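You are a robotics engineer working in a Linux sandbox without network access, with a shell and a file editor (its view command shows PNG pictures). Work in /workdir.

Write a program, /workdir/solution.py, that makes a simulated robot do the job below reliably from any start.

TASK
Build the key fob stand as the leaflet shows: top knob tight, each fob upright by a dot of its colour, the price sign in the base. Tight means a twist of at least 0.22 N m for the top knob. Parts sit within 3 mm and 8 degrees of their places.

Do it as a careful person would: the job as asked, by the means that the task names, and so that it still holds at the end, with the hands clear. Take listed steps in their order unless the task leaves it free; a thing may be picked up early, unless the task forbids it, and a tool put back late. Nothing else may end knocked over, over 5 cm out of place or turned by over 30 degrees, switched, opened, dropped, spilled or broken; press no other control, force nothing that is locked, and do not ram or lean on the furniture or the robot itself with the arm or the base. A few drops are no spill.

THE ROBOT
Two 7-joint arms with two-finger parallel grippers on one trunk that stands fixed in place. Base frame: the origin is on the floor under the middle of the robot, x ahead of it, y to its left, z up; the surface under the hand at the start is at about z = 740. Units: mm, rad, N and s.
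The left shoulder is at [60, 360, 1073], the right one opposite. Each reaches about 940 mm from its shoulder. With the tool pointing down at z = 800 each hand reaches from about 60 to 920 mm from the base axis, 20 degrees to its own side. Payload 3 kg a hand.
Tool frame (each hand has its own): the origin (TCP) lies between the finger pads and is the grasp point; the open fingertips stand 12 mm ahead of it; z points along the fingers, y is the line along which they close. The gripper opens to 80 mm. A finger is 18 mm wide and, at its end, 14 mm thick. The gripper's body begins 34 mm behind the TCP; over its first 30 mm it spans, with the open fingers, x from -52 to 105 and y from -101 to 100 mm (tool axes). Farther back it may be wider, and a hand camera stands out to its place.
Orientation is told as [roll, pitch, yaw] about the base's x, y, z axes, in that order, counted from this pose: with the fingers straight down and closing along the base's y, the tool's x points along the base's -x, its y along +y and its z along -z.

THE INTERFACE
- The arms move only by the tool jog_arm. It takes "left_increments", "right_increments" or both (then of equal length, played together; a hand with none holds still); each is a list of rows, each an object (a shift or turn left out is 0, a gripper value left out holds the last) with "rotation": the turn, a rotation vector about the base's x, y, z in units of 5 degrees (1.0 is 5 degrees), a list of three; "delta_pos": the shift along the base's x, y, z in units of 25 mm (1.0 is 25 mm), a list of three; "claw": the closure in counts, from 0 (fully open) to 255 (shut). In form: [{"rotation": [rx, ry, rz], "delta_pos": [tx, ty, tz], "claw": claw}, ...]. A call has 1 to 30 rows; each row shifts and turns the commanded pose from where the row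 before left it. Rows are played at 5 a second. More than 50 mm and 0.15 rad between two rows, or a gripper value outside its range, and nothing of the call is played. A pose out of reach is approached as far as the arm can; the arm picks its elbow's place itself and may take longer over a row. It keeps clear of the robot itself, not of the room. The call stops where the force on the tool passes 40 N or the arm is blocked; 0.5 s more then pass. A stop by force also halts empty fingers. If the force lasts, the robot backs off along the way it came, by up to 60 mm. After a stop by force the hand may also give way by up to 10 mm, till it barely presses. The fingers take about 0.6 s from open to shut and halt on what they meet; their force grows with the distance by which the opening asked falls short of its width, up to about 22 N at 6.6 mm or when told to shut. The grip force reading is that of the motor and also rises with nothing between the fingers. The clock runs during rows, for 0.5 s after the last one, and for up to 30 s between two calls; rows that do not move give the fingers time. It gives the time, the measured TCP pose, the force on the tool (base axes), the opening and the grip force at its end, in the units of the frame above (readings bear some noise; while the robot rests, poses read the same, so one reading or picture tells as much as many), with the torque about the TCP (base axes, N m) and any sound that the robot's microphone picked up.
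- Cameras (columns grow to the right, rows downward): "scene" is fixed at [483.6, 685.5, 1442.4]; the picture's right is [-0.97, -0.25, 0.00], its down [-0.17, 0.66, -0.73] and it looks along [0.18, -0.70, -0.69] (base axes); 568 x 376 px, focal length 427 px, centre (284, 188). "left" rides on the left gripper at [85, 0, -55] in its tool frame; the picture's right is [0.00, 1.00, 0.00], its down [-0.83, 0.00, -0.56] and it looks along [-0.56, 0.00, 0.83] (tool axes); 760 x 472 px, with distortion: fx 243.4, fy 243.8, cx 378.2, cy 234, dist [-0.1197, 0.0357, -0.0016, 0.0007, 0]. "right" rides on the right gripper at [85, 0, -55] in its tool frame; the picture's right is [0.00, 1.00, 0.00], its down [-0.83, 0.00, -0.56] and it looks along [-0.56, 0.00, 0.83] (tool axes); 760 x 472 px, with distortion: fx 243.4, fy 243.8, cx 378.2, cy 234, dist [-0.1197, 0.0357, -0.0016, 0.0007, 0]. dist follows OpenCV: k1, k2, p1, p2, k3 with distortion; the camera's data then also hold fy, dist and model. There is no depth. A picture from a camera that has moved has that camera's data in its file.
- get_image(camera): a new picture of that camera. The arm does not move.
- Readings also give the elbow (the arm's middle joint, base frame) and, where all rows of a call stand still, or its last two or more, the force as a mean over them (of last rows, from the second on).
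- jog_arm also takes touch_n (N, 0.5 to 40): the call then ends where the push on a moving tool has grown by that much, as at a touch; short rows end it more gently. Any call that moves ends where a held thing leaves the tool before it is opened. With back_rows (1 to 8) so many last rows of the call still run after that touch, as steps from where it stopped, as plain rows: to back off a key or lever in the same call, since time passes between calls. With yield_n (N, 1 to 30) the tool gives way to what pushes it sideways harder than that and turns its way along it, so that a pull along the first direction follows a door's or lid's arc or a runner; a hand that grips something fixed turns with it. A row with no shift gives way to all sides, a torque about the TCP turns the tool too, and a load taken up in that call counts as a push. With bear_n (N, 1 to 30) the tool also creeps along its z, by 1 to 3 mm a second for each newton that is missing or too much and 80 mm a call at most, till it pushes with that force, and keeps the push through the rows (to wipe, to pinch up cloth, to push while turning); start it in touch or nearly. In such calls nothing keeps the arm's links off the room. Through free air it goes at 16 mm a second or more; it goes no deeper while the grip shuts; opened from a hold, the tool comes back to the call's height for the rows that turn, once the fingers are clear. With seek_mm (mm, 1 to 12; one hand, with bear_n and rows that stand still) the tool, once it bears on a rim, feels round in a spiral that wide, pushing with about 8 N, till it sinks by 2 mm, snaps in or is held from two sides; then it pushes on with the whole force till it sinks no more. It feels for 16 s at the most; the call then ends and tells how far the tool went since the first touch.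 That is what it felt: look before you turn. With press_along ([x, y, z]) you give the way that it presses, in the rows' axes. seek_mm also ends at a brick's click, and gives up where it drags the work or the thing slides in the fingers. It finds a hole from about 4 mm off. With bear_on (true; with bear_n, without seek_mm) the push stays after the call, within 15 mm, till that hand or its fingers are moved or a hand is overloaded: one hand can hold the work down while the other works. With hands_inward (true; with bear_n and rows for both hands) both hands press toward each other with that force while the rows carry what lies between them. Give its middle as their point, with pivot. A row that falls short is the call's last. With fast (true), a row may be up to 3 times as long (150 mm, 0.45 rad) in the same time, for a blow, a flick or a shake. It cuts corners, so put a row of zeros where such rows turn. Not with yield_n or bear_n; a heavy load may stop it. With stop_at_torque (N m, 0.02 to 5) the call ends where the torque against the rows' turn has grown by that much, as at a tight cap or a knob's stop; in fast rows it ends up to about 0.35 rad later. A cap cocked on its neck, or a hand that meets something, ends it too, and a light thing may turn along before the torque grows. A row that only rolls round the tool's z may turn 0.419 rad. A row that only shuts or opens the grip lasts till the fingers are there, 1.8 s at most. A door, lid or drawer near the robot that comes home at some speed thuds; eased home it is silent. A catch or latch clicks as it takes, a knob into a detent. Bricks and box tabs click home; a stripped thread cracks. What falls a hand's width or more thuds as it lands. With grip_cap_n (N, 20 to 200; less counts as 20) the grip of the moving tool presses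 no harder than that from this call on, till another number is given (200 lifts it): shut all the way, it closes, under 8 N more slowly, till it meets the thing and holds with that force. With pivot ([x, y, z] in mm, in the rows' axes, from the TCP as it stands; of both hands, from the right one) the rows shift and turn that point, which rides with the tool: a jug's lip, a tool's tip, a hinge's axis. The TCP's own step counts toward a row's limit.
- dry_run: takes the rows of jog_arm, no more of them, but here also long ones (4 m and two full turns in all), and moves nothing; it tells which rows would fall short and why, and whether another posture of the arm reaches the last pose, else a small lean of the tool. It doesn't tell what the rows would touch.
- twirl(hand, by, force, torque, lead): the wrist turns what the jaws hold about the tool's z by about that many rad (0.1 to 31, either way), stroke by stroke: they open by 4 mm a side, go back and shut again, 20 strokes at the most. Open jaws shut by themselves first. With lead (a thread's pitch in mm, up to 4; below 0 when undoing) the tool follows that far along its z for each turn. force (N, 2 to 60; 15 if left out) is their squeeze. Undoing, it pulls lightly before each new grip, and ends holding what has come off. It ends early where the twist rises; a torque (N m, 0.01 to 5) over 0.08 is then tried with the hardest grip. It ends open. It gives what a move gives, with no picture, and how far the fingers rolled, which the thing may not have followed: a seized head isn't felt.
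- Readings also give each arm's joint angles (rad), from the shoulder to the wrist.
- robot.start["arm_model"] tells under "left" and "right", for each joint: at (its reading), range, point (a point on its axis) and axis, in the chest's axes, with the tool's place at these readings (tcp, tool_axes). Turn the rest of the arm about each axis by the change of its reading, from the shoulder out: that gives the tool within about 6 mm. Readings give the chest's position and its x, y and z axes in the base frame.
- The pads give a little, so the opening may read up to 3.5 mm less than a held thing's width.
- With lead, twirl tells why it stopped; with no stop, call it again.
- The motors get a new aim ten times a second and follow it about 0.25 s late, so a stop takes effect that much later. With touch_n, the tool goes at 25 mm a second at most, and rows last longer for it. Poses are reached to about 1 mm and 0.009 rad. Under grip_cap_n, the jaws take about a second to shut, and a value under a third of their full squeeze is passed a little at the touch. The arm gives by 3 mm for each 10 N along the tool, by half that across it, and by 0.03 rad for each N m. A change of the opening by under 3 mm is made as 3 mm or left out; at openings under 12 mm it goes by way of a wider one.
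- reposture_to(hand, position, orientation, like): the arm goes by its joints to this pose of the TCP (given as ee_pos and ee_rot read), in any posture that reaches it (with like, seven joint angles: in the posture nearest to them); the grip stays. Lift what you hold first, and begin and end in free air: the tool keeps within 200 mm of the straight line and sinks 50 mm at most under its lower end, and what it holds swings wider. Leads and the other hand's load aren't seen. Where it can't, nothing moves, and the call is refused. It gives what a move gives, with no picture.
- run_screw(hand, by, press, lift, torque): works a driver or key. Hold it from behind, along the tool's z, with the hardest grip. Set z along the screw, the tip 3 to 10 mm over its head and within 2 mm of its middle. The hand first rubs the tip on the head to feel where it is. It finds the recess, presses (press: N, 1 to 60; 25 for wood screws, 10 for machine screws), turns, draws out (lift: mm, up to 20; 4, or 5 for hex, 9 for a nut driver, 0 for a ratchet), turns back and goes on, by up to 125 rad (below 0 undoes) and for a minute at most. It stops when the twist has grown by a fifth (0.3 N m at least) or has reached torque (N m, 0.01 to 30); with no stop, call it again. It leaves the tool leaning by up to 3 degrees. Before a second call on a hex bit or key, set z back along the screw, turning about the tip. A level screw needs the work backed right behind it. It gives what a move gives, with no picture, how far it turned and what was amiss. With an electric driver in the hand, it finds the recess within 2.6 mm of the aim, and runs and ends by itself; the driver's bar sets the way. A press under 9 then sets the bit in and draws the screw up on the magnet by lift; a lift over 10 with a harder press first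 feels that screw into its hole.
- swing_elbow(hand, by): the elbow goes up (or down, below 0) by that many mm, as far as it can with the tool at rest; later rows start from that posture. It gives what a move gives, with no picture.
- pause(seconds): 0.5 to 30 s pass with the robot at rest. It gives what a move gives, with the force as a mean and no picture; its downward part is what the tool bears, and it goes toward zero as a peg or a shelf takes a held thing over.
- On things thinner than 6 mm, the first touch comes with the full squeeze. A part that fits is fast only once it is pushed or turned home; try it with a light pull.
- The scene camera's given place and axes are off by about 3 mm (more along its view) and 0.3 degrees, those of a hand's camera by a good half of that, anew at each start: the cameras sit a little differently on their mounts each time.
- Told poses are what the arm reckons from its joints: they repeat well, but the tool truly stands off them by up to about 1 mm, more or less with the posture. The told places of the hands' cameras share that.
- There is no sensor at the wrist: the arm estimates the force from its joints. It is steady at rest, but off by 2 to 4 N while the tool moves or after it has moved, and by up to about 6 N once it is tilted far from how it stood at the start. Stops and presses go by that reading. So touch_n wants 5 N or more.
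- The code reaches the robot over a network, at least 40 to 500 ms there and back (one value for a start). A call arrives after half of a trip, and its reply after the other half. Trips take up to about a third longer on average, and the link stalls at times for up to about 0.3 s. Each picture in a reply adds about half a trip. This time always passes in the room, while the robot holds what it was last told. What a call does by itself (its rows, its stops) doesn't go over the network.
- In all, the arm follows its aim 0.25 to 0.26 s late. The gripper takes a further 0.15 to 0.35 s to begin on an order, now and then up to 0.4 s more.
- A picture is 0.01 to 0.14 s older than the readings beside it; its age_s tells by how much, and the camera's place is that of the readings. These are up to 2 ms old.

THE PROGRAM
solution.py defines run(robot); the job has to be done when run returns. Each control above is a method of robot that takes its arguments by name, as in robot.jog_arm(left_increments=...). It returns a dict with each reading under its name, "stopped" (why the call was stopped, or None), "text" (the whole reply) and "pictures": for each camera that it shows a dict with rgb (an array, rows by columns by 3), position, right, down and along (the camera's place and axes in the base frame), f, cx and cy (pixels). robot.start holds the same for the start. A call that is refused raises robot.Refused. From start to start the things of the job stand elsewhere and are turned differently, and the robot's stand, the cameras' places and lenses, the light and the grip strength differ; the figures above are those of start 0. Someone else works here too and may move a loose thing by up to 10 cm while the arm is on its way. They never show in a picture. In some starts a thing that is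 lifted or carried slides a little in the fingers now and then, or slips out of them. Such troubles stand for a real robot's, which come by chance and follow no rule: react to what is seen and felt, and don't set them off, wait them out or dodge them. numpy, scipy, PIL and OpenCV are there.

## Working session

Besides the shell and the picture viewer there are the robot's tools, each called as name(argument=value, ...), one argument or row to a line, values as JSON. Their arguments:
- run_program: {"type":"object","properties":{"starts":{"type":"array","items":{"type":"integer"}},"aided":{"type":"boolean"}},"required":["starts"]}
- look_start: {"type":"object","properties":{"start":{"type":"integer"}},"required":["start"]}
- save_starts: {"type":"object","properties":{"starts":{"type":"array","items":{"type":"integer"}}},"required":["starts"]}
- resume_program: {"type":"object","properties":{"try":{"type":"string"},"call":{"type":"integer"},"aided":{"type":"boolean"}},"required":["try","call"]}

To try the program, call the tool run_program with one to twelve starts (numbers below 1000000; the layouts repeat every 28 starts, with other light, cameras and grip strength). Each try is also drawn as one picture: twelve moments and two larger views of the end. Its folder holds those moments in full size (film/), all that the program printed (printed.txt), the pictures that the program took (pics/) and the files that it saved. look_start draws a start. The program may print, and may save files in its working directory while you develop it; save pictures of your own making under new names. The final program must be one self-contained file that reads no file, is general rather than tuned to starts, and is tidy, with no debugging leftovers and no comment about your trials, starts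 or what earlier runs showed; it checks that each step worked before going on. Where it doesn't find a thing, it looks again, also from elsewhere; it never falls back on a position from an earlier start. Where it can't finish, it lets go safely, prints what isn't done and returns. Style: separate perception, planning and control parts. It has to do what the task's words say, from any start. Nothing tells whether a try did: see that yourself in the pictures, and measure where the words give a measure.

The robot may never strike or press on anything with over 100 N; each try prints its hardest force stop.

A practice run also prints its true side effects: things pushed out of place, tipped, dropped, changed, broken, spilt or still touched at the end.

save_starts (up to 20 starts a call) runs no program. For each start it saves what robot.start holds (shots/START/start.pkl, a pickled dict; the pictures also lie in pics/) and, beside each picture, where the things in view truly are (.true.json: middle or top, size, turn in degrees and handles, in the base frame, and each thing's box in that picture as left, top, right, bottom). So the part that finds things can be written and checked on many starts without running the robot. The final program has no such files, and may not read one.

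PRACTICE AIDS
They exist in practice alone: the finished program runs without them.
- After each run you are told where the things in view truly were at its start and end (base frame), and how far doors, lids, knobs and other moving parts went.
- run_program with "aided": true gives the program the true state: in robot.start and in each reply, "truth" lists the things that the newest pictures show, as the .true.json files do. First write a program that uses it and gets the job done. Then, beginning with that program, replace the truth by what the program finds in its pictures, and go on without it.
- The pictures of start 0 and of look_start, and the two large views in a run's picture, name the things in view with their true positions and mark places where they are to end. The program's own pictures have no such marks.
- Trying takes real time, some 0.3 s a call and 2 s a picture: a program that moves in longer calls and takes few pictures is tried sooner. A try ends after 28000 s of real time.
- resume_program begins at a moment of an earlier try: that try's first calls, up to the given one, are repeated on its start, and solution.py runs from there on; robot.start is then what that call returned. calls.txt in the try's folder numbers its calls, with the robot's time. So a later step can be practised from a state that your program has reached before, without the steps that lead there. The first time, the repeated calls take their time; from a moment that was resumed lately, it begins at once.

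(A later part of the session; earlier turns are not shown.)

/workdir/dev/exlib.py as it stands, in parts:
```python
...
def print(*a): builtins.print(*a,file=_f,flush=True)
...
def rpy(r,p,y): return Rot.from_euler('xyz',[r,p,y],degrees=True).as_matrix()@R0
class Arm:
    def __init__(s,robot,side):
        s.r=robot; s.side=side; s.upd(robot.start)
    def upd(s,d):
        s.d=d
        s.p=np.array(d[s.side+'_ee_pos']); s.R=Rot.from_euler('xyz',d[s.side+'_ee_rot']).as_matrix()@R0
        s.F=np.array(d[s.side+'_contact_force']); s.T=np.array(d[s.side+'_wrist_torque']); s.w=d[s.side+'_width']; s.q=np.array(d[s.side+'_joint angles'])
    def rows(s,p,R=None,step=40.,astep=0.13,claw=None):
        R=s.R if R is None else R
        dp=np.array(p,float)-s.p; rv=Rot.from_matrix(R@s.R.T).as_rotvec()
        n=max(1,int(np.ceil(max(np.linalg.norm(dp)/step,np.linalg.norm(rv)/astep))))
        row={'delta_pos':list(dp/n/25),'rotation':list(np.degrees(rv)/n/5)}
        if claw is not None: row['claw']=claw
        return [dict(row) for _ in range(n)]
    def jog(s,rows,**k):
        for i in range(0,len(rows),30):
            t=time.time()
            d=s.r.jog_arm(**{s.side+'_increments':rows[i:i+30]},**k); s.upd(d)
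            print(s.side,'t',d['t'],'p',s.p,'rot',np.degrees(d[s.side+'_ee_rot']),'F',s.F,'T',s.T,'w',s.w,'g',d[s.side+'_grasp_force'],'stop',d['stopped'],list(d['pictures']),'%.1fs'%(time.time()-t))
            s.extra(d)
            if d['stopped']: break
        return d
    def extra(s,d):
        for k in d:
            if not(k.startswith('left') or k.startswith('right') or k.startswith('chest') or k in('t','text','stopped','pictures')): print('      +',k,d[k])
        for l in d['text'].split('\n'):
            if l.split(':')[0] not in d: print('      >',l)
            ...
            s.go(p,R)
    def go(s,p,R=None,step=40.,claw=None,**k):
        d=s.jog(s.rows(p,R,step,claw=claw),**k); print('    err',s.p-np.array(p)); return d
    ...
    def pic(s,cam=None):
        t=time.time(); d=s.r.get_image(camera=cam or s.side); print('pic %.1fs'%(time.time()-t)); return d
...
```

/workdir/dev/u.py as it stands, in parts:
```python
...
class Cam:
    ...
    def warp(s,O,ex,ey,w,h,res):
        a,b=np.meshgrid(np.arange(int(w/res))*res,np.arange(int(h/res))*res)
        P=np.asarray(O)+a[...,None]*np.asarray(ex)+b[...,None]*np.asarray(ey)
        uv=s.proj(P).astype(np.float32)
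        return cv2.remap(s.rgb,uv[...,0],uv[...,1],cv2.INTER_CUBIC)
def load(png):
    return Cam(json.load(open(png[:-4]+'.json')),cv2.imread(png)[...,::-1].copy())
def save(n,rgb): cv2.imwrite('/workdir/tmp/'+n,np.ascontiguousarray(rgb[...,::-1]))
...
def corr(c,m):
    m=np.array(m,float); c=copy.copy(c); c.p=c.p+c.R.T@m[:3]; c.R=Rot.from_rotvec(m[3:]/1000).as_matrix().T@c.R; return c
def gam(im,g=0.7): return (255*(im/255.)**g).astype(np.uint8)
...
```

```bash
cd /workdir/runs/006_start3; sed -e 's/ stop None \[\]//' -e 's/  */ /g' log.txt | grep -v -e '^pic' -e ' err ' | cut -c1-420 | sed -n '1,24p;28,75p'
```

```text
left t 2.1 p [ 650.4 249.7 1000.5] rot [-0.11 0. 0. ] F [ 1.1 0.9 -0.4] T [-0.04 0.16 0.01] w 80.0 g 0.1 1.2s
left t 3.1 p [ 650.5 249.8 1000. ] rot [0. 0. 0.] F [ 0.9 1.6 -0.4] T [-0.14 0.14 -0.02] w 80.0 g 0.0 0.7s
left t 4.1 p [ 650.5 249.8 1000. ] rot [0. 0. 0.] F [ 0.9 1.6 -0.5] T [-0.15 0.14 -0.02] w 80.0 g 0.1 0.5s
pause [ 650.5 249.8 1000. ] [ 1. 2. -0.5]
left t 6.9 p [ 650.5 249.8 1000. ] rot [0. 0. 0.] F [ 0.9 1.8 -0.4] T [-0.16 0.15 -0.02] w 80.0 g 0.0 0.6s
left t 7.9 p [ 650.5 249.8 1000. ] rot [0. 0. 0.] F [ 0.8 1.7 -0.5] T [-0.15 0.14 -0.02] w 80.0 g 0.2 0.6s
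left t 8.9 p [ 651.2 250.1 1000.1] rot [0. 0. 0.] F [ 1.2 2.1 -0.6] T [-0.21 0.16 0. ] w 80.0 g 0.0 0.5s
left t 9.9 p [ 651.1 250.1 1000.1] rot [0. 0. 0.] F [ 1.1 2. -0.6] T [-0.21 0.15 -0.01] w 80.0 g 0.1 0.5s
left t 10.9 p [ 651.1 250.1 1000.1] rot [0. 0. 0.] F [ 1.1 2.1 -0.7] T [-0.22 0.15 0. ] w 80.0 g 0.0 0.5s
left t 11.9 p [ 652.6 249.2 1000.1] rot [0. 0. 0.] F [0.9 1.2 0. ] T [-0.16 0.14 -0.01] w 80.0 g 0.0 0.5s
left t 12.9 p [ 652.6 249.3 1000.1] rot [0. 0. 0.] F [0.7 1.1 0.1] T [-0.15 0.12 0. ] w 80.0 g 0.0 0.6s
left t 13.9 p [ 651.5 249.1 1000. ] rot [0. 0. 0.] F [ 0.7 1.6 -0.2] T [-0.2 0.14 0. ] w 80.0 g 0.0 0.6s
left t 14.9 p [ 651.1 250.3 1000.1] rot [0. 0. 0.] F [ 0.4 1.2 -0.1] T [-0.19 0.09 0. ] w 80.0 g 0.0 0.5s
left t 15.9 p [ 651.1 250.2 1000.2] rot [0. 0. 0.] F [0.4 1.3 0. ] T [-0.2 0.1 0. ] w 80.0 g 0.1 0.5s
left t 16.9 p [ 650.1 249.8 1000.1] rot [0. 0. 0.] F [0.8 1.5 0.1] T [-0.17 0.18 0. ] w 80.0 g 0.1 0.5s
left t 17.9 p [ 650.2 249.8 1000.1] rot [0. 0. 0.] F [0.8 1.6 0.1] T [-0.17 0.18 0. ] w 80.0 g 0.1 0.7s
{'stopped': None, 'text': 'left hand would fall short: row 2, 3, 4 (row 2: the arm is stretched; short by 3.0 mm and 0.0 rad; another posture of the arm reaches the last pose)', 'left hand would fall short': 'row 2, 3, 4 (row 2: the arm is stretched; short by 3.0 mm and 0.0 rad; another posture of the arm reaches the last pose)', 'pictures': {}}
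right t 21.1 p [ 704.1 -113.3 1000.3] rot [-0.11 0.11 0. ] F [ 1. -0.6 1.5] T [ 0.05 0.15 -0.03] w 80.0 g 0.1 1.6s
right t 22.1 p [ 702.5 -112.9 967.7] rot [0. 0. 0.] F [0.4 1.2 3.7] T [-0.11 0.06 0.01] w 80.0 g 0.0 0.6s
right t 25.3 p [ 704.4 -113.4 999.6] rot [ 0.11 -0.29 70.07] F [-1.1 1.6 0.4] T [-0.21 -0.07 0.12] w 80.0 g 0.1 1.7s
right t 26.3 p [ 702.9 -112.5 968.1] rot [ 0.11 0.4 70.02] F [2. 0.3 0.7] T [-0.02 0.29 0.08] w 80.0 g 0.0 0.6s
right t 29.6 p [ 704. -114.2 1000. ] rot [ 0. -0.17 -0.17] F [-0.7 1.1 -0.1] T [-0.22 0.03 0.02] w 80.0 g 0.0 1.5s
right t 32.2 p [ 499.2 -379.6 1049.5] rot [ 0.11 -0.29 0. ] F [0.7 2.6 0. ] T [-0.25 0.17 0. ] w 80.0 g 0.0 1.4s
left t 34.0 p [ 698. 305.5 1019.3] rot [ 0.11 -14.78 -30.19] F [-0.4 -0.6 -0.1] T [ 0.01 -0.05 -0.03] w 55.1 g 0.1 1.0s
left t 39.2 p [697.9 305.4 758.4] rot [ -0.23 -15.07 -29.39] F [ 0.5 -0.7 0.8] T [ 0.08 0.01 -0.01] w 55.1 g 0.0 0.5s
left t 40.2 p [697.9 305.3 758.4] rot [ -0.23 -15.13 -29.97] F [ 0.5 -0.3 0.8] T [ 0.04 0.01 -0.01] w 55.1 g 0.1 0.6s
left t 42.6 p [698.2 306.1 758.1] rot [ 0.4 -15.01 -30.6 ] F [-0.2 -0.3 0.6] T [-0.01 -0.08 -0.05] w 31.0 g 42.9 1.6s
left t 44.0 p [698.2 306.1 758.1] rot [ 0.4 -15.01 -30.6 ] F [-0.2 -0.3 0.6] T [-0.01 -0.07 -0.05] w 31.0 g 43.0 1.4s
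left t 46.4 p [698.4 306. 979.8] rot [ 0.11 -14.9 -29.97] F [-0.2 0. 0. ] T [-0.09 -0.07 -0.02] w 31.0 g 43.1 2.4s
left t 47.8 p [698.5 305.9 979.9] rot [ 0.11 -15.01 -29.97] F [-0.4 -0.2 0. ] T [-0.07 -0.08 -0.02] w 31.0 g 42.6 1.3s
left t 50.8 p [ 704.6 -113.1 980.5] rot [ 0. -15.07 -29.79] F [ 0. 0.6 -0.7] T [-0.18 -0.07 0.18] w 31.0 g 43.1 3.3s
left t 52.0 p [ 702.5 -112.7 964.1] rot [ -0.11 -15.07 -29.79] F [-1. -0.5 0. ] T [ 0. -0.09 0.09] w 31.0 g 43.4 1.2s
left t 53.0 p [ 703.7 -113.4 964.9] rot [ -0.11 -15.13 -30.31] F [-1.1 -0.2 0.9] T [-0.05 -0.1 0.07] w 31.0 g 42.7 1.0s
left t 54.0 p [ 703.8 -113.4 965.3] rot [ -0.11 -15.13 -29.91] F [-1.1 -0.3 0.4] T [-0.03 -0.06 0.06] w 31.0 g 42.9 1.0s
left t 55.0 p [ 703.7 -112.6 964.9] rot [ 0.29 -14.73 -29.91] F [-1. 0. -0.1] T [-0.07 -0.01 0.05] w 31.0 g 43.0 1.0s
left t 56.9 p [ 703.3 -113. 948.1] rot [ -0.11 -15.13 -29.79] F [-1.8 -0.8 1.3] T [ 0.01 -0.03 0.06] w 31.0 g 43.2 1.7s
left t 58.4 p [ 703.4 -113. 932. ] rot [ -0.11 -15.13 -29.79] F [-1.4 -0.8 1. ] T [0.1 0. 0.08] w 31.0 g 42.8 1.6s
left t 60.2 p [ 703.4 -113. 932.2] rot [ -0.11 -15.07 -30.31] F [-1.4 -0.8 1. ] T [0.13 0. 0.08] w 49.0 g 0.1 1.5s
 + heard thud
left t 61.4 p [ 703.4 -113. 932.1] rot [ -0.11 -15.07 -30.31] F [-1.4 -1. 1. ] T [0.15 0. 0.09] w 49.0 g 0.0 0.6s
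left t 63.3 p [ 703.2 -112.4 1029.7] rot [ 0. -14.78 -29.91] F [-1. 0.2 0.7] T [-0.01 -0.09 0.03] w 49.0 g 0.1 0.8s
left t 66.1 p [ 599.8 249.8 1050.1] rot [-0.17 0. 0.17] F [ 0.2 -0.2 0.4] T [0.03 0.03 0. ] w 49.0 g 0.1 1.5s
left t 68.2 p [ 696.5 97.9 1019.3] rot [ 0.23 -15.13 -19.08] F [-1. -0.3 1.6] T [ 0.1 -0.07 -0.01] w 55.1 g 0.0 1.3s
left t 70.2 p [697.1 100.3 811.5] rot [ -0.11 -15.13 -18.62] F [0. 0.1 1.2] T [-0.07 0.06 -0.04] w 55.1 g 0.0 1.1s
left t 71.4 p [695.8 98.8 771.2] rot [ -0.11 -14.95 -18.51] F [-0.4 0.3 1.3] T [-0.11 -0.1 0.01] w 55.1 g 0.0 0.7s
left t 72.4 p [697. 99. 771.5] rot [ -0.11 -15.01 -18.62] F [-0.2 -0.1 0.3] T [-0.08 -0.11 0.03] w 55.1 g 0.0 0.6s
left t 73.5 p [695.7 98.3 770.8] rot [ 0.29 -14.78 -19.19] F [-0.7 -0.7 -0.1] T [-0.06 -0.2 0.07] w 55.1 g 0.0 0.8s
left t 74.4 p [696.3 99.8 770.5] rot [ -0.11 -15.01 -18.56] F [-1.3 -1.1 -0.2] T [ 0. -0.18 0.06] w 55.1 g 0.0 0.9s
left t 76.3 p [696.2 99.6 770.8] rot [ -0.11 -15.01 -18.56] F [-2.1 0.2 1.4] T [ 0.36 -0.29 0.16] w 33.6 g 43.0 1.2s
left t 77.7 p [696.1 99.5 770.8] rot [ -0.11 -15.01 -18.56] F [-1.2 -0.9 -0.1] T [-0.07 -0.17 0.06] w 33.6 g 42.5 1.9s
left t 80.2 p [696.3 99.8 992.4] rot [ -0.11 -14.9 -18.56] F [-0.5 -2.2 -2.5] T [0.2 0.05 0.1 ] w 33.6 g 42.6 2.6s
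left t 81.6 p [696.3 99.4 992.9] rot [ -0.11 -15.01 -18.56] F [-0.3 -2.4 -2.3] T [0.21 0.05 0.12] w 33.6 g 43.4 1.3s
left t 83.7 p [ 702.9 -113.3 991.6] rot [ 0.29 -14.9 -3.38] F [-0.2 0.6 -3.2] T [-0.14 -0.06 -0.01] w 33.6 g 42.9 2.3s
left t 84.7 p [ 704.1 -113.3 979. ] rot [ -0.17 -15.13 -2.81] F [ 0.3 -0.4 -2.2] T [ 0.07 -0.01 -0.06] w 33.6 g 43.2 1.1s
left t 85.7 p [ 703.7 -112.4 978. ] rot [ -0.17 -15.13 -2.81] F [ 0.4 -0.4 -2.5] T [ 0.07 -0.05 -0.04] w 33.6 g 43.0 0.9s
left t 86.7 p [ 703. -112.8 978.1] rot [ 0.4 -14.9 -3.38] F [ 0.4 0.2 -3.1] T [ 0.07 -0.03 -0.04] w 33.6 g 42.8 1.0s
left t 87.7 p [ 703.7 -113.7 978.1] rot [ -0.17 -15.13 -2.81] F [ 0.4 0.6 -3. ] T [-0.01 -0.02 -0.07] w 33.6 g 43.3 1.0s
left t 89.7 p [ 703.8 -113. 961. ] rot [ -0.17 -15.13 -2.81] F [-0.4 0.1 -2.2] T [ 0.04 -0.02 0.05] w 33.6 g 42.6 1.8s
left t 91.6 p [ 704.1 -112.3 931.4] rot [ -0.06 -15.13 -2.81] F [-1.1 1. -0.5] T [-0.2 -0.06 0.05] w 33.6 g 43.0 2.4s
left t 93.3 p [ 703.1 -112.8 931.9] rot [ -0.23 -15.13 -3.32] F [-1.8 0.8 1.5] T [-0.19 -0.17 -0.08] w 48.4 g 0.0 1.2s
 + heard thud
left t 94.5 p [ 703. -112.8 931.6] rot [ -0.11 -15.13 -3.32] F [-1.8 0.9 1.5] T [-0.2 -0.17 -0.07] w 48.4 g 0.1 0.6s
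left t 96.3 p [ 703.8 -113.3 1030.5] rot [ -0.11 -15.01 -2.81] F [-0.7 0.7 0.7] T [-0.04 -0.02 -0.02] w 48.4 g 0.1 0.9s
left t 99.9 p [ 600.5 248.8 1049.4] rot [ 0.4 0. -0.23] F [1.8 0.4 1.3] T [-0.1 0.14 -0.07] w 48.4 g 0.0 2.1s
right t 102.3 p [ 508.1 -74.7 1020.6] rot [-0.4 0.52 20.11] F [ 1. -0.3 1.4] T [ 0.09 0.28 -0.01] w 55.1 g 0.1 1.4s
right t 104.1 p [508.6 -76.3 831.2] rot [ 0.11 -0.23 20.11] F [1.8 1.5 0.9] T [-0.07 0.43 -0.05] w 55.1 g 0.0 1.0s
right t 105.2 p [507.8 -75.8 792.8] rot [ 0.11 0.11 20.11] F [2. 1.5 0.8] T [-0.17 0.34 0.01] w 55.1 g 0.0 0.6s
right t 106.2 p [508.1 -77.1 791.8] rot [ 0.11 0.11 20.11] F [1.2 2. 0.6] T [-0.22 0.24 0.05] w 55.1 g 0.1 0.7s
right t 107.3 p [508. -75.2 791.7] rot [-0.23 -0.17 19.82] F [1.8 1.2 1. ] T [-0.12 0.18 0. ] w 55.1 g 0.1 0.6s
right t 108.3 p [508.2 -76.5 792.6] rot [-0.23 -0.17 19.82] F [1.2 0.3 0.9] T [ 0.01 0.12 -0.04] w 55.1 g 0.0 0.5s
right t 110.7 p [508.2 -76.4 792.7] rot [ 0.17 -0.17 19.71] F [1. 0.4 0.9] T [0.12 0.1 0.02] w 30.7 g 42.6 1.6s
right t 112.1 p [508.2 -76.4 792.7] rot [ 0.17 -0.17 19.71] F [1. 0.3 0.9] T [0.12 0.1 0.02] w 30.7 g 42.7 1.5s
```

```bash
cd /workdir/runs/006_start3; grep -n -B1 -e '+' -e '>' log.txt | sed -e 's/  */ /g' | cut -c1-250 | tail -20; tail -7 log.txt | grep -v -e err -e pic; ls pics | grep png | tr '\n' ' '; cd ../../dev; python3 - <<'E'
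from u import *
fs=sorted(glob.glob('../runs/006_start3/pics/*.png'))[3:]
ims=[]
for i in (1,3,4,5,8,9,10,14,19,22,len(fs)-4,len(fs)-1):
    im=gam(load(fs[i]).rgb)[130:420,230:530].copy(); im=cv2.resize(im,None,fx=1.4,fy=1.4); cv2.putText(im,os.path.basename(fs[i]),(5,15),0,0.5,(255,0,0)); ims.append(im)
save('a.png',np.vstack([np.hstack(ims[i:i+4]) for i in (0,4,8)]))
E
```

```text
68-left t 60.2 p [ 703.4 -113. 932.2] rot [ -0.11 -15.07 -30.31] F [-1.4 -0.8 1. ] T [0.13 0. 0.08] w 49.0 g 0.1 stop None [] 1.5s
69: + heard thud
--
111-left t 93.3 p [ 703.1 -112.8 931.9] rot [ -0.23 -15.13 -3.32] F [-1.8 0.8 1.5] T [-0.19 -0.17 -0.08] w 48.4 g 0.0 stop None [] 1.2s
112: + heard thud
left t 209.7 p [530.6  75.5 754.9] rot [0.   0.   0.17] F [-0.4  0.2  0.5] T [ 0.06  0.04 -0.06] w 54.8 g 0.0 stop None [] 0.9s
left t 212.2 p [530.4  75.5 755.1] rot [ 0.   -0.11  0.17] F [0.  0.2 0.3] T [ 0.06  0.09 -0.06] w 35.7 g 43.2 stop None [] 1.9s
left t 213.6 p [530.9  76.2 850.2] rot [ 0.   -0.11  0.17] F [ 1.7  0.  -0.2] T [-0.07  0.31  0.  ] w 35.7 g 43.2 stop None [] 1.8s
000_left.png 000_right.png 000_scene.png 024_right.png 027_right.png 038_left.png 042_left.png 052_left.png 056_left.png 059_left.png 070_left.png 074_left.png 083_left.png 087_left.png 090_left.png 102_right.png 106_right.png 115_right.png 119_right.png 122_right.png 133_right.png 136_right.png 145_right.png 149_right.png 152_right.png 162_left.png 166_left.png 175_left.png 178_left.png 182_left.png 186_left.png 188_left.png 192_left.png 
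```

View /workdir/tmp/a.png

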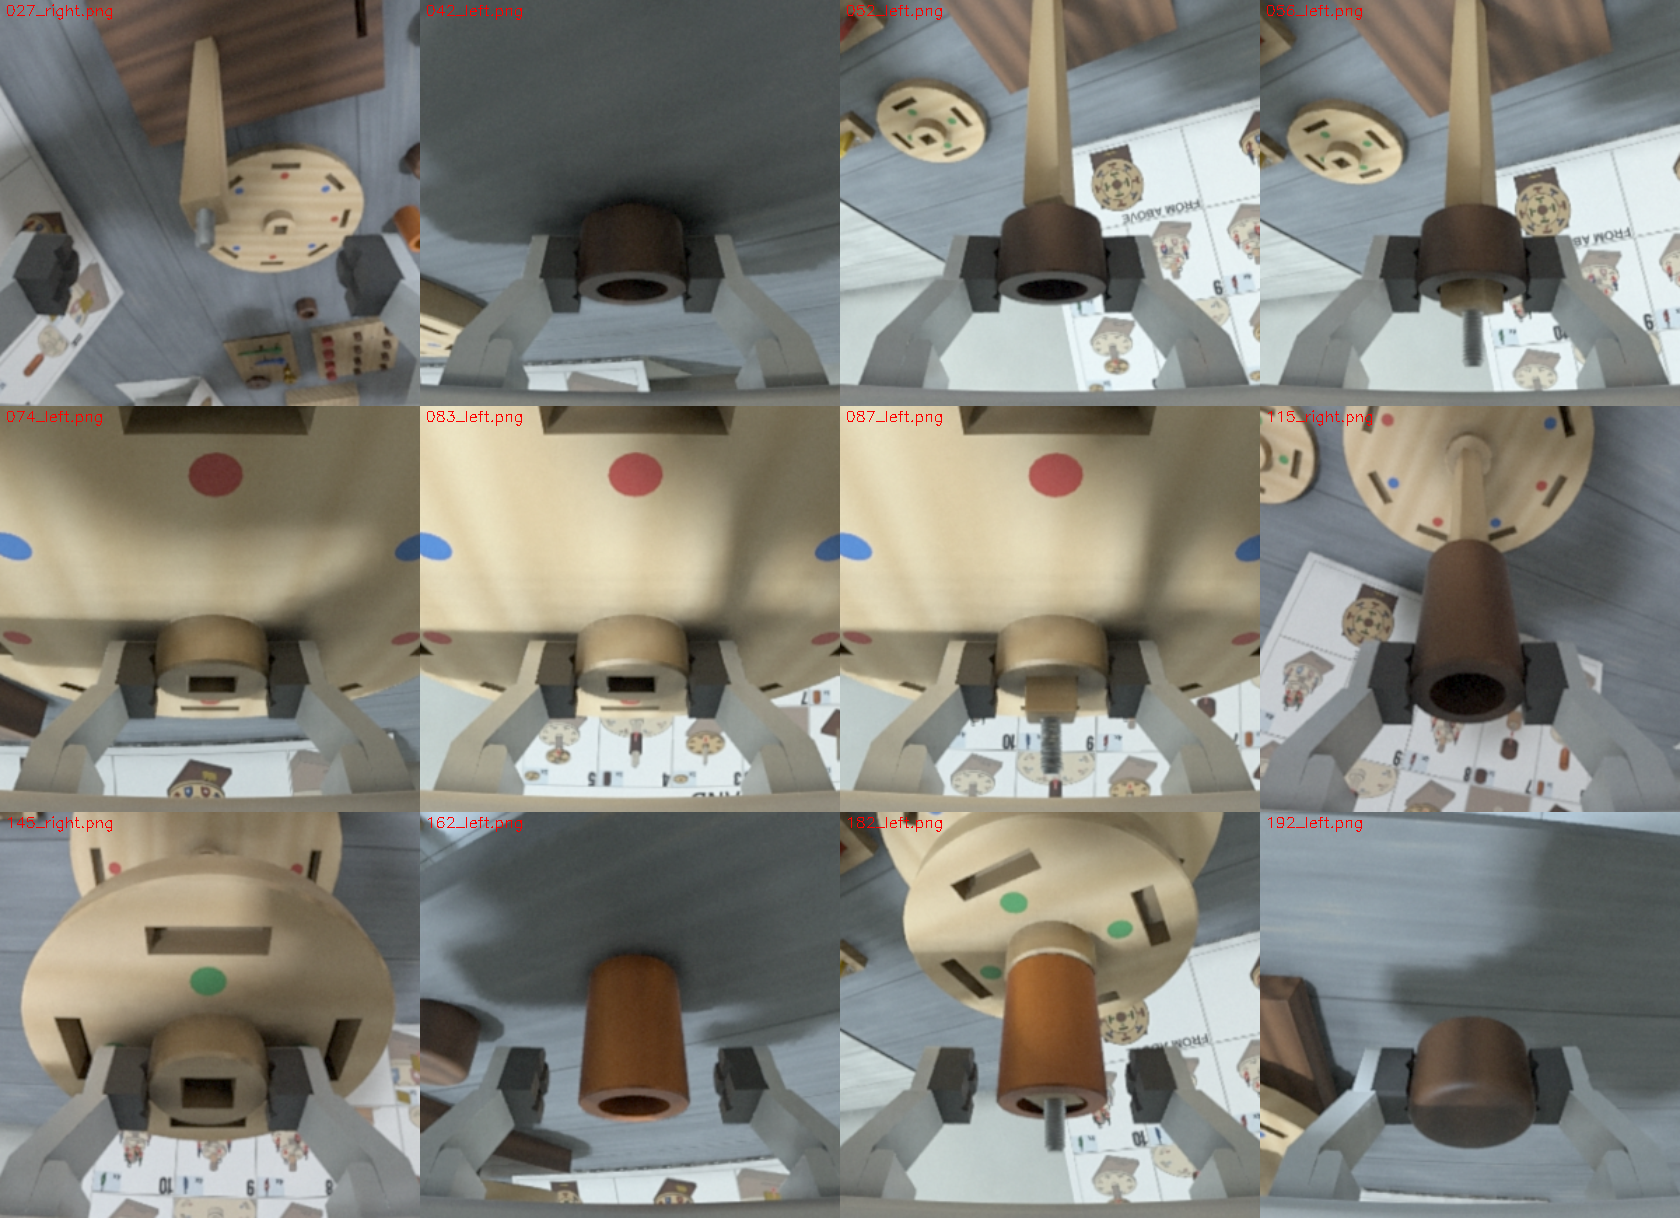

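```bash
cd /workdir/dev; tail -12 ../runs/006_start3/calls.txt | tr '\n' ';'; python3 - <<'E'
s=open('exlib.py').read()
s=s.replace("s.upd(robot.start)\n","s.upd(robot.start); s.sync()\n    def sync(s): s.cp=s.p.copy(); s.cR=s.R.copy()\n")
s=s.replace("R=s.R if R is None else R\n        dp=np.array(p,float)-s.p; rv=Rot.from_matrix(R@s.R.T).as_rotvec()","R=s.cR if R is None else R\n        dp=np.array(p,float)-s.cp; rv=Rot.from_matrix(R@s.cR.T).as_rotvec(); s.cp=np.array(p,float); s.cR=R")
s=s.replace("if d['stopped']: break","if d['stopped'] or 'bear_n' in k: s.sync(); break")
s=s.replace("    def go(s","""    def twirl(s,**k):
        d=s.r.twirl(hand=s.side,**k); s.upd(d); s.sync(); print('twirl',k,'t',d['t'],s.p,np.degrees(d[s.side+'_ee_rot']),s.F,s.T,s.w,d['stopped']); s.extra(d); return d
    def go(s""")
open('exlib.py','w').write(s)
E
cat > ex4.py <<'E'
def run(robot):
    L=Arm(robot,'left'); A=Arm(robot,'right')
    post=np.array([703.3,-113.])
    R=rpy(0,0,40)
    A.go([500,-150,1050],R,claw=80); A.go([531,76,1000],R); A.go([531,76,850],R); A.pic(); A.go([531,76,755]); A.jog([{'claw':255}]); A.go([531,76,1000]); A.pic()
    A.go([*post,1000]); A.go([*post,975]); A.pic()
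    A.go([*post,955],touch_n=5); A.pic()
    A.jog([{}]*3,bear_n=5)
    for k in range(3):
        A.jog([{'rotation':[0,0,-4.5]}]*2,bear_n=4,stop_at_torque=0.15)
    A.pic()
    for k in range(3):
        d=A.twirl(by=31,force=30,torque=0.3,lead=1.0); A.pic()
        if 'twist' in d['text'] or 'tight' in d['text']: break
E
cat exlib.py ex4.py > ../solution.py
```

```text
151 199.7 s jog_arm;152 200.9 s jog_arm;153 201.2 s get_image;154 202.8 s jog_arm;155 205.6 s jog_arm;156 207.8 s jog_arm;157 208.1 s get_image;158 209.7 s jog_arm;159 210.0 s get_image;160 212.2 s jog_arm;161 213.6 s jog_arm;162 213.9 s get_image;
```

resume_program(
  try="runs/006_start3",
  call=155,
)

```text
start 3: the program ran to its end; ended at 403 s after 24 calls; force stops 0; side effects: none; picture: runs/007_start3/film.png
truly, at the start (base frame, mm): stand base middle [674.0, -111.0, 847.0], turned -93.0 degrees; short sleeve middle [698.0, 306.0, 750.0], turned 176.0 degrees; long sleeve middle [508.0, -76.0, 767.0], turned -50.0 degrees; orange sleeve middle [548.0, 163.0, 762.0], turned -111.0 degrees; large tier middle [696.0, 99.0, 755.0], turned -19.0 degrees; small tier middle [776.0, -295.0, 755.0], turned -94.0 degrees; red key fob middle [530.0, -263.0, 778.0], turned -94.0 degrees; blue key fob middle [525.0, -325.0, 778.0], turned -94.0 degrees; red key fob middle [570.0, -266.0, 778.0], turned -94.0 degrees; blue key fob middle [565.0, -328.0, 778.0], turned -94.0 degrees; red key fob middle [610.0, -269.0, 778.0], turned -94.0 degrees; blue key fob middle [605.0, -331.0, 778.0], turned -94.0 degrees; red key fob middle [649.0, -272.0, 778.0], turned -94.0 degrees; blue key fob middle [645.0, -334.0, 778.0], turned -94.0 degrees; green key fob middle [520.0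, -387.0, 778.0], turned -94.0 degrees; green key fob middle [560.0, -390.0, 778.0], turned -94.0 degrees
truly, at the end (base frame, mm): stand base middle [672.0, -112.0, 847.0], turned -94.0 degrees; short sleeve middle [702.0, -114.0, 774.0], turned 169.0 degrees; long sleeve middle [702.0, -113.0, 841.0], turned -51.0 degrees; orange sleeve middle [702.0, -114.0, 920.0], turned -112.0 degrees; large tier middle [702.0, -114.0, 799.0], turned -4.0 degrees; small tier middle [702.0, -114.0, 883.0], turned -94.0 degrees; red key fob middle [530.0, -263.0, 778.0], turned -94.0 degrees; blue key fob middle [525.0, -325.0, 778.0], turned -94.0 degrees; red key fob middle [570.0, -266.0, 778.0], turned -94.0 degrees; blue key fob middle [565.0, -328.0, 778.0], turned -94.0 degrees; red key fob middle [610.0, -269.0, 778.0], turned -94.0 degrees; blue key fob middle [605.0, -331.0, 778.0], turned -94.0 degrees; red key fob middle [649.0, -272.0, 778.0], turned -94.0 degrees; blue key fob middle [645.0, -334.0, 778.0], turned -94.0 degrees; green key fob middle [520.0, -387.0, 778.0], turned -94.0 degrees; green key fob middle [560.0, -390.0, 778.0], turned -94.0 degrees
```

```bash
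cd /workdir/runs/007_start3; sed -e 's/ stop None \[\]//' -e 's/  */ /g' log.txt | grep -v -e '^pic' -e ' err ' | cut -c1-400 | tail -n +6; cd ../../dev; python3 - <<'E'
from u import *
fs=sorted(glob.glob('../runs/007_start3/pics/*_right.png'))[-7:]
ims=[]
for f in fs[:7]+fs[:1]:
    im=gam(load(f).rgb)[130:420,230:530].copy(); im=cv2.resize(im,None,fx=1.3,fy=1.3); cv2.putText(im,os.path.basename(f),(5,15),0,0.5,(255,0,0)); ims.append(im)
save('a.png',np.vstack([np.hstack(ims[i:i+4]) for i in (0,4)]))
E
```

```text
right t 218.4 p [ 531.3 76.1 1000.8] rot [-0.11 0.11 40.11] F [ 1.6 1.7 -1.2] T [-0.12 0.45 0.03] w 36.0 g 43.4 2.7s
right t 221.1 p [ 703.6 -112.4 1001.2] rot [-0.06 0. 40.22] F [-1. 2.5 -0.9] T [-0.19 0.11 -0.04] w 36.0 g 43.4 3.0s
right t 222.8 p [ 703.8 -113. 975.3] rot [-0.11 0.11 40.11] F [-1.7 1.6 1.1] T [-0.17 0.03 -0.07] w 36.0 g 43.4 2.0s
right t 224.9 p [ 703.9 -112.8 962.8] rot [-0.11 0.11 40.11] F [0.5 2.5 3.3] T [-0.25 0.25 -0.13] w 36.0 g 42.3 stop stopped in row 1 (right hand): the force on the tool changed by as much as was asked; the commanded pose now lies on the row's line, as far along as the tool got [] 2.8s
 + stopped in row 1 (right hand) the force on the tool changed by as much as was asked; the commanded pose now lies on the row's line, as far along as the tool got
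right t 226.8 p [ 703.9 -112.8 962.8] rot [-0.11 0.11 40.11] F [-0.2 2.1 5.7] T [-0.26 0.22 -0.13] w 36.0 g 42.9 3.5s
right t 228.7 p [ 704. -113.1 962.6] rot [-0.11 0.11 -4.87] F [0.5 1. 4.4] T [-0.15 0.3 -0.21] w 36.0 g 43.2 4.2s
right t 230.0 p [ 703.9 -113.2 962.6] rot [ -0.11 0.11 -23.49] F [1.8 1.8 2.8] T [-0.05 0.31 0.03] w 36.0 g 43.2 stop stopped in row 2 (right hand): the torque grew by the amount asked; the commanded pose is now the measured one [] 2.7s
 + stopped in row 2 (right hand) the torque grew by the amount asked; the commanded pose is now the measured one
right t 231.3 p [ 703.6 -113.5 962.8] rot [ -0.11 0.11 -68.81] F [-0.1 0.9 2.5] T [-0.1 0.24 0.11] w 36.0 g 42.9 2.8s
twirl {'by': 31, 'force': 30, 'torque': 0.3, 'lead': 1.0} t 296.7 [ 703.2 -113.4 959.7] [ 0.29 -0.11 -89.32] [-0.3 2.6 1.6] [-0.2 0.23 0.03] 54.8 None
 + fingers rolled 16.057
 + strokes 6
twirl {'by': 31, 'force': 30, 'torque': 0.3, 'lead': 1.0} t 364.1 [ 702.9 -113.7 957.3] [ -0.17 -0.17 -89.78] [0.4 1.5 2.4] [-0.13 0.13 -0.05] 54.8 None
 + fingers rolled 15.708
 + strokes 6
twirl {'by': 31, 'force': 30, 'torque': 0.3, 'lead': 1.0} t 402.3 [ 701.8 -114.9 956.2] [ 0.4 0.4 84.91] [-0.6 2.4 0.7] [-0.1 0.04 -0.07] 55.1 the twist at the wrist rose to the torque asked for
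 + fingers rolled 4.102
 + strokes 4
```

View /workdir/tmp/a.png

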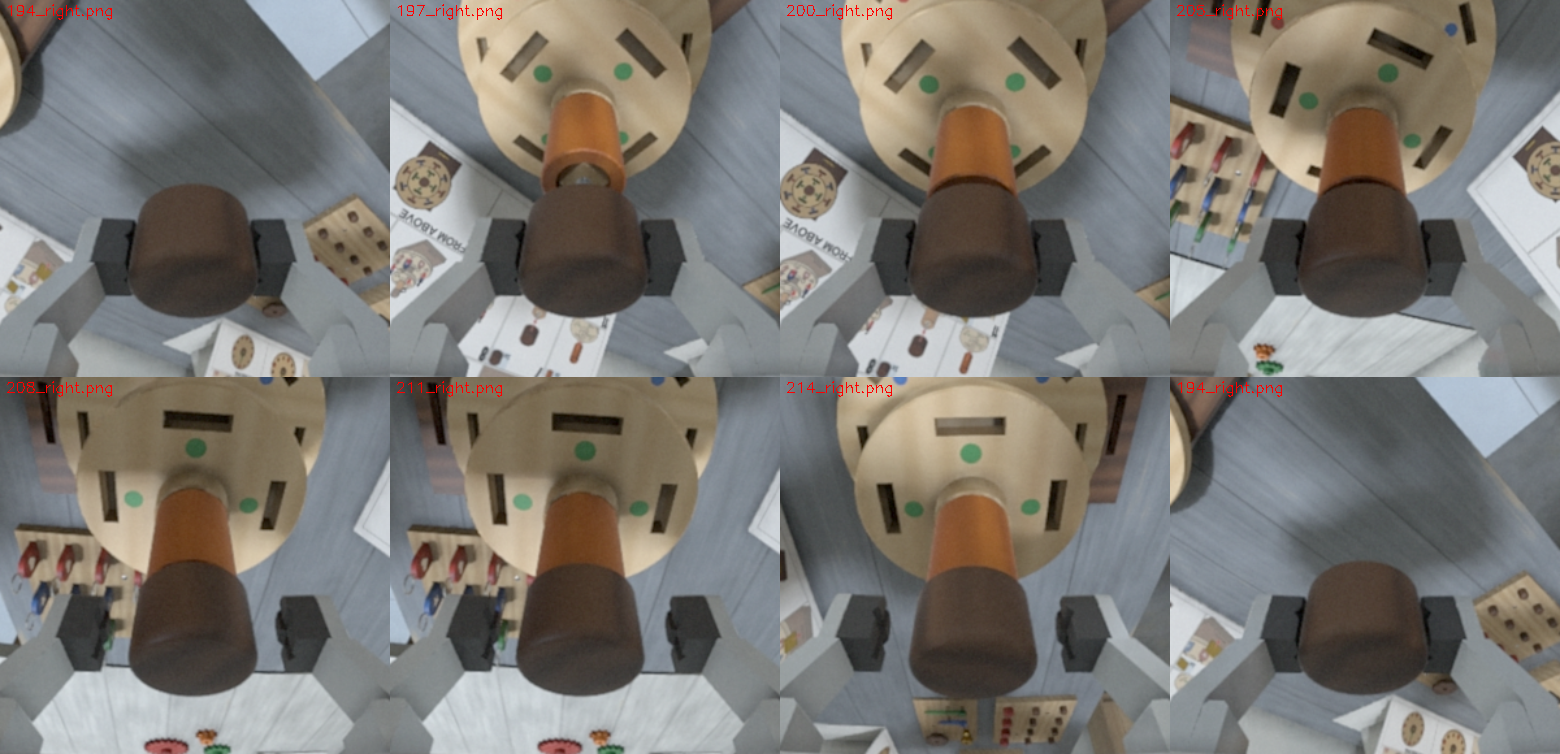

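```bash
cd /workdir/dev; tail -2 ../runs/007_start3/calls.txt; python3 - <<'E'
from u import *
MR=[-1.11,1.66,4.73,0.04,0.29,-2.67]
c=corr(load('../runs/007_start3/pics/214_right.png'),MR)
S=np.array([702,-114,884.]); pts=[]
for k in range(4):
    a=np.radians(-4+90*k); P=S+28*np.array([np.cos(a),np.sin(a),0]); res=.25
    lg=np.log(c.warp(P-[8,8,0],[1,0,0],[0,1,0],16,16,res)+1.); f=lg[...,1]-lg[...,0]; m=f>(np.median(f)+np.percentile(f,95))/2
    print(k,m.sum()*res*res,P[:2]-8+np.argwhere(m).mean(0)[::-1]*res)
E
cat > ex5.py <<'E'
def run(robot):
    A=Arm(robot,'right')
    post=np.array([702.,-114.])
    A.go([*post,1010],claw=130); A.go([600,-200,1000],rpy(0,0,0))
    def fob(xy,ang,r,ztop,y):
        R=rpy(0,-22,-4); g=np.array([*xy,782.])
        A.go(g+[0,0,150],R,claw=125); A.go(g+[0,0,50],R); A.pic(); A.go(g,R,touch_n=6); A.pic(); A.jog([{'claw':255}]); A.pic()
        A.go(g+[0,0,30],R); A.go(g+[0,0,150],R); A.pic()
        a=np.radians(ang); u=np.array([np.cos(a),np.sin(a),0]); s=np.array([*post,ztop])+r*u; R=rpy(0,-22,ang-180)
        A.go(s+u*50+[0,0,130],R); A.go(s+[0,0,38+25],R); A.go(s+[0,0,38+4],R); A.pic()
        d=A.go(s+[0,0,38-14],R,touch_n=5); A.pic()
        A.jog([{'claw':125}]); A.pic(); A.go(s+u*20+[0,0,38+40],R); A.go(s+u*60+[0,0,38+90],R); A.pic()
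    fob((530,-263),176,75.7,800,0)
    fob((570,-265.8),266,75.7,800,0)
    fob((520.5,-387),176,40,884,0)
    R=rpy(0,0,41+90)
    A.go([620,-150,1020],rpy(0,0,0),claw=80); A.go([*post,1020],R); A.go([*post,958],R); A.jog([{'claw':255}]); A.pic()
    for k in range(8): A.go([*post,958],rpy(0,0,131-1.5*(k+1)))
    for k in range(2): A.go([*post,958],rpy(0,0,119-20*(k+1)))
    A.pic()
    R=A.cR
    for k in range(8): A.go([*post,958+2*(k+1)],R)
    A.pic()
    A.go([*post,974],rpy(0,0,41)); A.go([690,-30,974],step=15); A.pic()
    A.go([690,-30,955],touch_n=12); A.jog([{'claw':80}]); A.pic(); A.go([690,-30,1050]); A.pic()
E
cat exlib.py ex5.py > ../solution.py
```

```text
178 402.3 s twirl
179 402.6 s get_image
0 52.9375 [ 729.89 -116.52]
1 45.25 [701.36 -82.72]
2 52.5 [ 674.32 -112.78]
3 56.0 [ 700.15 -142.38]
```

resume_program(
  try="runs/007_start3",
  call=179,
)

```text
start 3: the program ran to its end; ended at 528 s after 98 calls; force stops 0; side effects: none; picture: runs/008_start3/film.png
truly, at the start (base frame, mm): stand base middle [674.0, -111.0, 847.0], turned -93.0 degrees; short sleeve middle [698.0, 306.0, 750.0], turned 176.0 degrees; long sleeve middle [508.0, -76.0, 767.0], turned -50.0 degrees; orange sleeve middle [548.0, 163.0, 762.0], turned -111.0 degrees; large tier middle [696.0, 99.0, 755.0], turned -19.0 degrees; small tier middle [776.0, -295.0, 755.0], turned -94.0 degrees; red key fob middle [530.0, -263.0, 778.0], turned -94.0 degrees; blue key fob middle [525.0, -325.0, 778.0], turned -94.0 degrees; red key fob middle [570.0, -266.0, 778.0], turned -94.0 degrees; blue key fob middle [565.0, -328.0, 778.0], turned -94.0 degrees; red key fob middle [610.0, -269.0, 778.0], turned -94.0 degrees; blue key fob middle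 [605.0, -331.0, 778.0], turned -94.0 degrees; red key fob middle [649.0, -272.0, 778.0], turned -94.0 degrees; blue key fob middle [645.0, -334.0, 778.0], turned -94.0 degrees; green key fob middle [520.0, -387.0, 778.0], turned -94.0 degrees; green key fob middle [560.0, -390.0, 778.0], turned -94.0 degrees
truly, at the end (base frame, mm): stand base middle [688.0, 0.0, 847.0], turned -177.0 degrees; long sleeve middle [691.0, -30.0, 841.0], turned -134.0 degrees; orange sleeve middle [689.0, -30.0, 920.0], turned 166.0 degrees; large tier middle [690.0, -30.0, 799.0], turned -87.0 degrees; small tier middle [690.0, -30.0, 883.0], turned -177.0 degrees; red key fob middle [686.0, 46.0, 822.0], turned -177.0 degrees; blue key fob middle [525.0, -325.0, 778.0], turned -94.0 degrees; red key fob middle [614.0, -34.0, 822.0], turned -87.0 degrees; blue key fob middle [565.0, -328.0, 778.0], turned -94.0 degrees; red key fob middle [610.0, -269.0, 778.0], turned -94.0 degrees; blue key fob middle [605.0, -331.0, 778.0], turned -94.0 degrees; red key fob middle [649.0, -272.0, 778.0], turned -94.0 degrees; blue key fob middle [645.0, -334.0, 778.0], turned -94.0 degrees; green key fob middle [687.0, 10.0, 906.0], turned -177.0 degrees; green key fob middle [560.0, -390.0, 778.0], turned -94.0 degrees; green key fob middle [600.0, -393.0, 778.0], turned -94.0 degrees
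```

```bash
cd /workdir/runs/008_start3; sed -e 's/ stop None \[\]//' -e 's/  */ /g' -e 's/^right t //' log.txt | grep -v -e '^pic' -e ' err ' -e '+ stopped' | cut -c1-190 | sed -n '5,15p;20,21p;26,28p;39,41p;46,90p'; cd ../../dev; python3 - <<'E'
from u import *
fs=sorted(glob.glob('../runs/008_start3/pics/*_right.png'))[-30:]
ims=[]
for i in (0,2,3,4,5,6,20,21,24,26,27,29):
    f=fs[i]; im=gam(load(f).rgb)[100:420,200:560].copy(); im=cv2.resize(im,None,fx=1.15,fy=1.15); cv2.putText(im,os.path.basename(f),(5,15),0,0.5,(255,0,0)); ims.append(im)
save('a.png',np.vstack([np.hstack(ims[i:i+4]) for i in (0,4,8)]))
E
```

```text
413.9 p [ 530. -262.8 782.6] rot [ 0. -22.17 -4.13] F [ 0.5 2.8 -1.4] T [-0.32 0.15 -0.06] w 42.0 g 0.1 2.3s
416.3 p [ 530. -263.1 782.6] rot [ 0. -22.17 -4.13] F [ 0.6 2.7 -1.5] T [-0.31 0.16 -0.06] w 27.0 g 42.5 1.8s
417.8 p [ 529.7 -263.9 812.2] rot [ 0. -22.17 -4.13] F [-1.5 3.2 -0.9] T [-0.36 0.17 -0.2 ] w 27.0 g 42.3 1.4s
419.2 p [ 530.3 -263.8 932.6] rot [ 0. -22.29 -4.07] F [-0.7 5.1 -2. ] T [-0.36 0.06 -0.34] w 27.0 g 42.4 1.8s
421.4 p [ 575.6 -105. 930.4] rot [ 0. -22.29 -4.07] F [-0.5 2.9 -0.6] T [-0.26 0.06 -0.07] w 27.0 g 43.7 3.0s
422.8 p [ 626. -108.8 863.5] rot [ 0.11 -22.29 -4.07] F [-0.3 3. -1.3] T [-0.4 0.1 -0.1] w 27.0 g 42.8 2.0s
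423.8 p [ 626.2 -109.1 842.4] rot [ 0.11 -22.29 -4.07] F [-1.4 2.9 -1.8] T [-0.27 -0.02 -0.18] w 27.0 g 43.5 1.2s
426.1 p [ 626.7 -108.9 827.1] rot [ 0. -22.29 -4.07] F [0.2 2. 0.2] T [-0.11 0.23 -0.05] w 27.0 g 43.0 stop stopped in row 1 (right hand): the force on the tool changed by as much as was ask
427.8 p [ 626.7 -108.9 827.1] rot [ 0. -22.29 -4.07] F [ 0.4 1.6 -0.1] T [-0.11 0.25 -0.06] w 40.9 g 0.1 7.9s
429.6 p [ 605.6 -107.8 877.3] rot [ -0.23 -21.83 -4.01] F [-1.9 2.4 -0.2] T [-0.22 -0.02 -0.26] w 40.9 g 0.1 5.0s
431.0 p [ 566. -104.7 927.7] rot [ -0.23 -21.83 -4.01] F [-2.5 3.3 -0.9] T [-0.32 -0.18 -0.19] w 40.9 g 0.0 1.5s
441.4 p [ 569.5 -266.3 812.5] rot [ -0.23 -21.83 -4.13] F [-1.6 3.5 -0.1] T [-0.32 0.16 -0.09] w 27.0 g 43.1 1.6s
442.9 p [ 569.3 -265.7 932.2] rot [ -0.23 -21.83 -4.01] F [ 0.3 2.3 -0.6] T [-0.21 0.24 -0.17] w 27.0 g 43.0 1.7s
454.0 p [ 696.6 -190.7 827.2] rot [ 0. -21.72 86.12] F [0.3 3.5 0.2] T [-0.39 0.33 -0.18] w 40.9 g 0.1 9.2s
456.4 p [ 695.2 -208.6 876.9] rot [ 0.11 -22.12 86.06] F [1.4 1.4 1.1] T [-0.16 0.22 -0.18] w 40.9 g 0.0 5.2s
457.6 p [ 693. -248.3 927.4] rot [ 0. -22.17 86.06] F [ 1.9 1.5 -1.1] T [ 0. 0.29 -0.07] w 40.9 g 0.0 1.1s
483.8 p [ 663.4 -111.6 909. ] rot [ 0. -22.12 -4.13] F [-0.5 4.1 0. ] T [-0.35 0.2 -0.21] w 40.9 g 0.0 4.1s
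485.5 p [ 641.4 -110. 961.4] rot [ 0. -21.89 -4.01] F [-0.3 2.7 -1.9] T [-0.24 -0.01 -0.22] w 40.9 g 0.0 2.4s
486.7 p [ 602.4 -106.9 1010.9] rot [ 0. -21.89 -3.9 ] F [-1.6 3.5 -1.9] T [-0.5 -0.05 -0.2 ] w 40.9 g 0.0 1.6s
497.8 p [ 701.5 -113.6 957.8] rot [ 0.23 0.11 129.83] F [-1.4 1.8 0.8] T [ 0.42 -0.68 0.17] w 36.0 g 42.6 3.0s
498.8 p [ 702.1 -113.7 957.7] rot [ 0. 0.11 128.4 ] F [-1.2 1.5 2.2] T [-0.51 0.91 0.33] w 36.0 g 42.8 2.5s
499.9 p [ 702.2 -113.7 957.6] rot [ -0.06 0.17 126.8 ] F [-2.7 1. 1.1] T [ 0.6 -0.74 0.17] w 36.0 g 43.7 2.6s
500.9 p [ 702. -113.8 957.6] rot [ -0.11 0.17 125.42] F [-4. -1.4 3.4] T [ 0.28 -0.12 0.09] w 36.0 g 42.8 2.5s
501.9 p [ 701.8 -113.5 957.6] rot [ -0.11 0.17 123.76] F [-4.3 0. 4.6] T [-0.45 0.29 -0.11] w 36.0 g 43.0 2.5s
502.9 p [ 702.3 -113.2 957.7] rot [ -0.11 0.23 122.44] F [-2.9 2.7 1.8] T [-0.11 -0.14 0.07] w 36.0 g 43.1 2.4s
503.9 p [ 702.2 -113.4 957.7] rot [ -0.06 0.11 121.01] F [-3.3 -0.6 2.7] T [-0.09 0.26 0.09] w 36.0 g 42.6 3.2s
504.9 p [ 702. -113.6 957.7] rot [ -0.11 0.11 119.4 ] F [-0.6 0.8 2.8] T [-0.52 0.97 0.32] w 36.0 g 42.6 2.7s
506.2 p [ 702.4 -113.6 957.6] rot [-0.4 0. 99.29] F [-0.6 0.5 3.2] T [-0.36 0.92 0.2 ] w 36.0 g 43.2 3.7s
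507.6 p [ 701.9 -113.3 957.5] rot [-0.4 0.11 79.41] F [0.7 2.2 0.6] T [-0.17 -0.72 -0.06] w 36.0 g 43.4 3.5s
509.1 p [ 701.8 -113.4 957.5] rot [-0.29 0.23 79.3 ] F [ 0.5 0.8 -5. ] T [-0.18 -0.03 0.01] w 36.0 g 42.5 2.8s
510.1 p [ 702. -113.7 957.7] rot [-0.23 0.29 79.3 ] F [ 1. 1. -10.2] T [-0.3 0.07 0.04] w 36.0 g 42.9 2.3s
511.1 p [ 702.4 -113.9 960.7] rot [-0.29 0.29 79.3 ] F [ 1.1 0.8 -11.1] T [-0.32 0.09 0.05] w 36.0 g 42.7 2.5s
512.1 p [ 702.3 -112.9 962.1] rot [-0.29 0.29 79.3 ] F [ 2.1 1.4 -10.7] T [-0.41 0.18 0.05] w 36.0 g 42.7 2.4s
513.2 p [ 702.6 -113.2 967.4] rot [-0.29 0.29 79.3 ] F [ -0.2 2.1 -10.9] T [-0.43 -0.07 0.02] w 36.0 g 43.4 2.8s
514.2 p [ 702.9 -113.7 969.1] rot [-0.29 0.29 79.3 ] F [ -1.2 1.3 -10.8] T [-0.35 -0.15 0.01] w 36.0 g 43.2 2.5s
515.2 p [ 702.4 -114. 971.5] rot [-0.29 0.29 79.3 ] F [-1.7 1.5 -9.7] T [-0.28 -0.2 0.02] w 36.0 g 43.0 3.4s
516.2 p [ 702.3 -112.8 973. ] rot [-0.23 0.29 79.3 ] F [ -1.8 1.5 -10.7] T [-0.28 -0.23 0.06] w 36.0 g 42.5 2.8s
518.9 p [ 702. -113.9 973.2] rot [-0.11 0.17 41.31] F [ -0.1 -1.4 -10.6] T [ 0. 0.22 -0.05] w 36.0 g 42.3 5.6s
521.1 p [690.3 -29.5 973.4] rot [ 0. 0.17 41.2 ] F [ 0.7 1.8 -9.9] T [-0.29 0.2 -0.05] w 36.0 g 43.5 5.1s
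523.1 p [690.3 -29.4 957.7] rot [ 0. -0.4 41.2] F [-2.7 -0.1 -2.5] T [ 0.48 -0.11 0.15] w 36.0 g 42.8 4.5s
525.7 p [690.3 -29.6 957.9] rot [-0.11 -0.29 41.31] F [-1.3 1.2 -0.2] T [-0.07 0.01 -0.15] w 55.1 g 0.2 5.7s
527.6 p [ 690. -29.5 1049.5] rot [ 0.11 0.06 41.31] F [-0.7 2. 0.9] T [-0.22 0.14 0. ] w 55.1 g 0.1 1.2s
```

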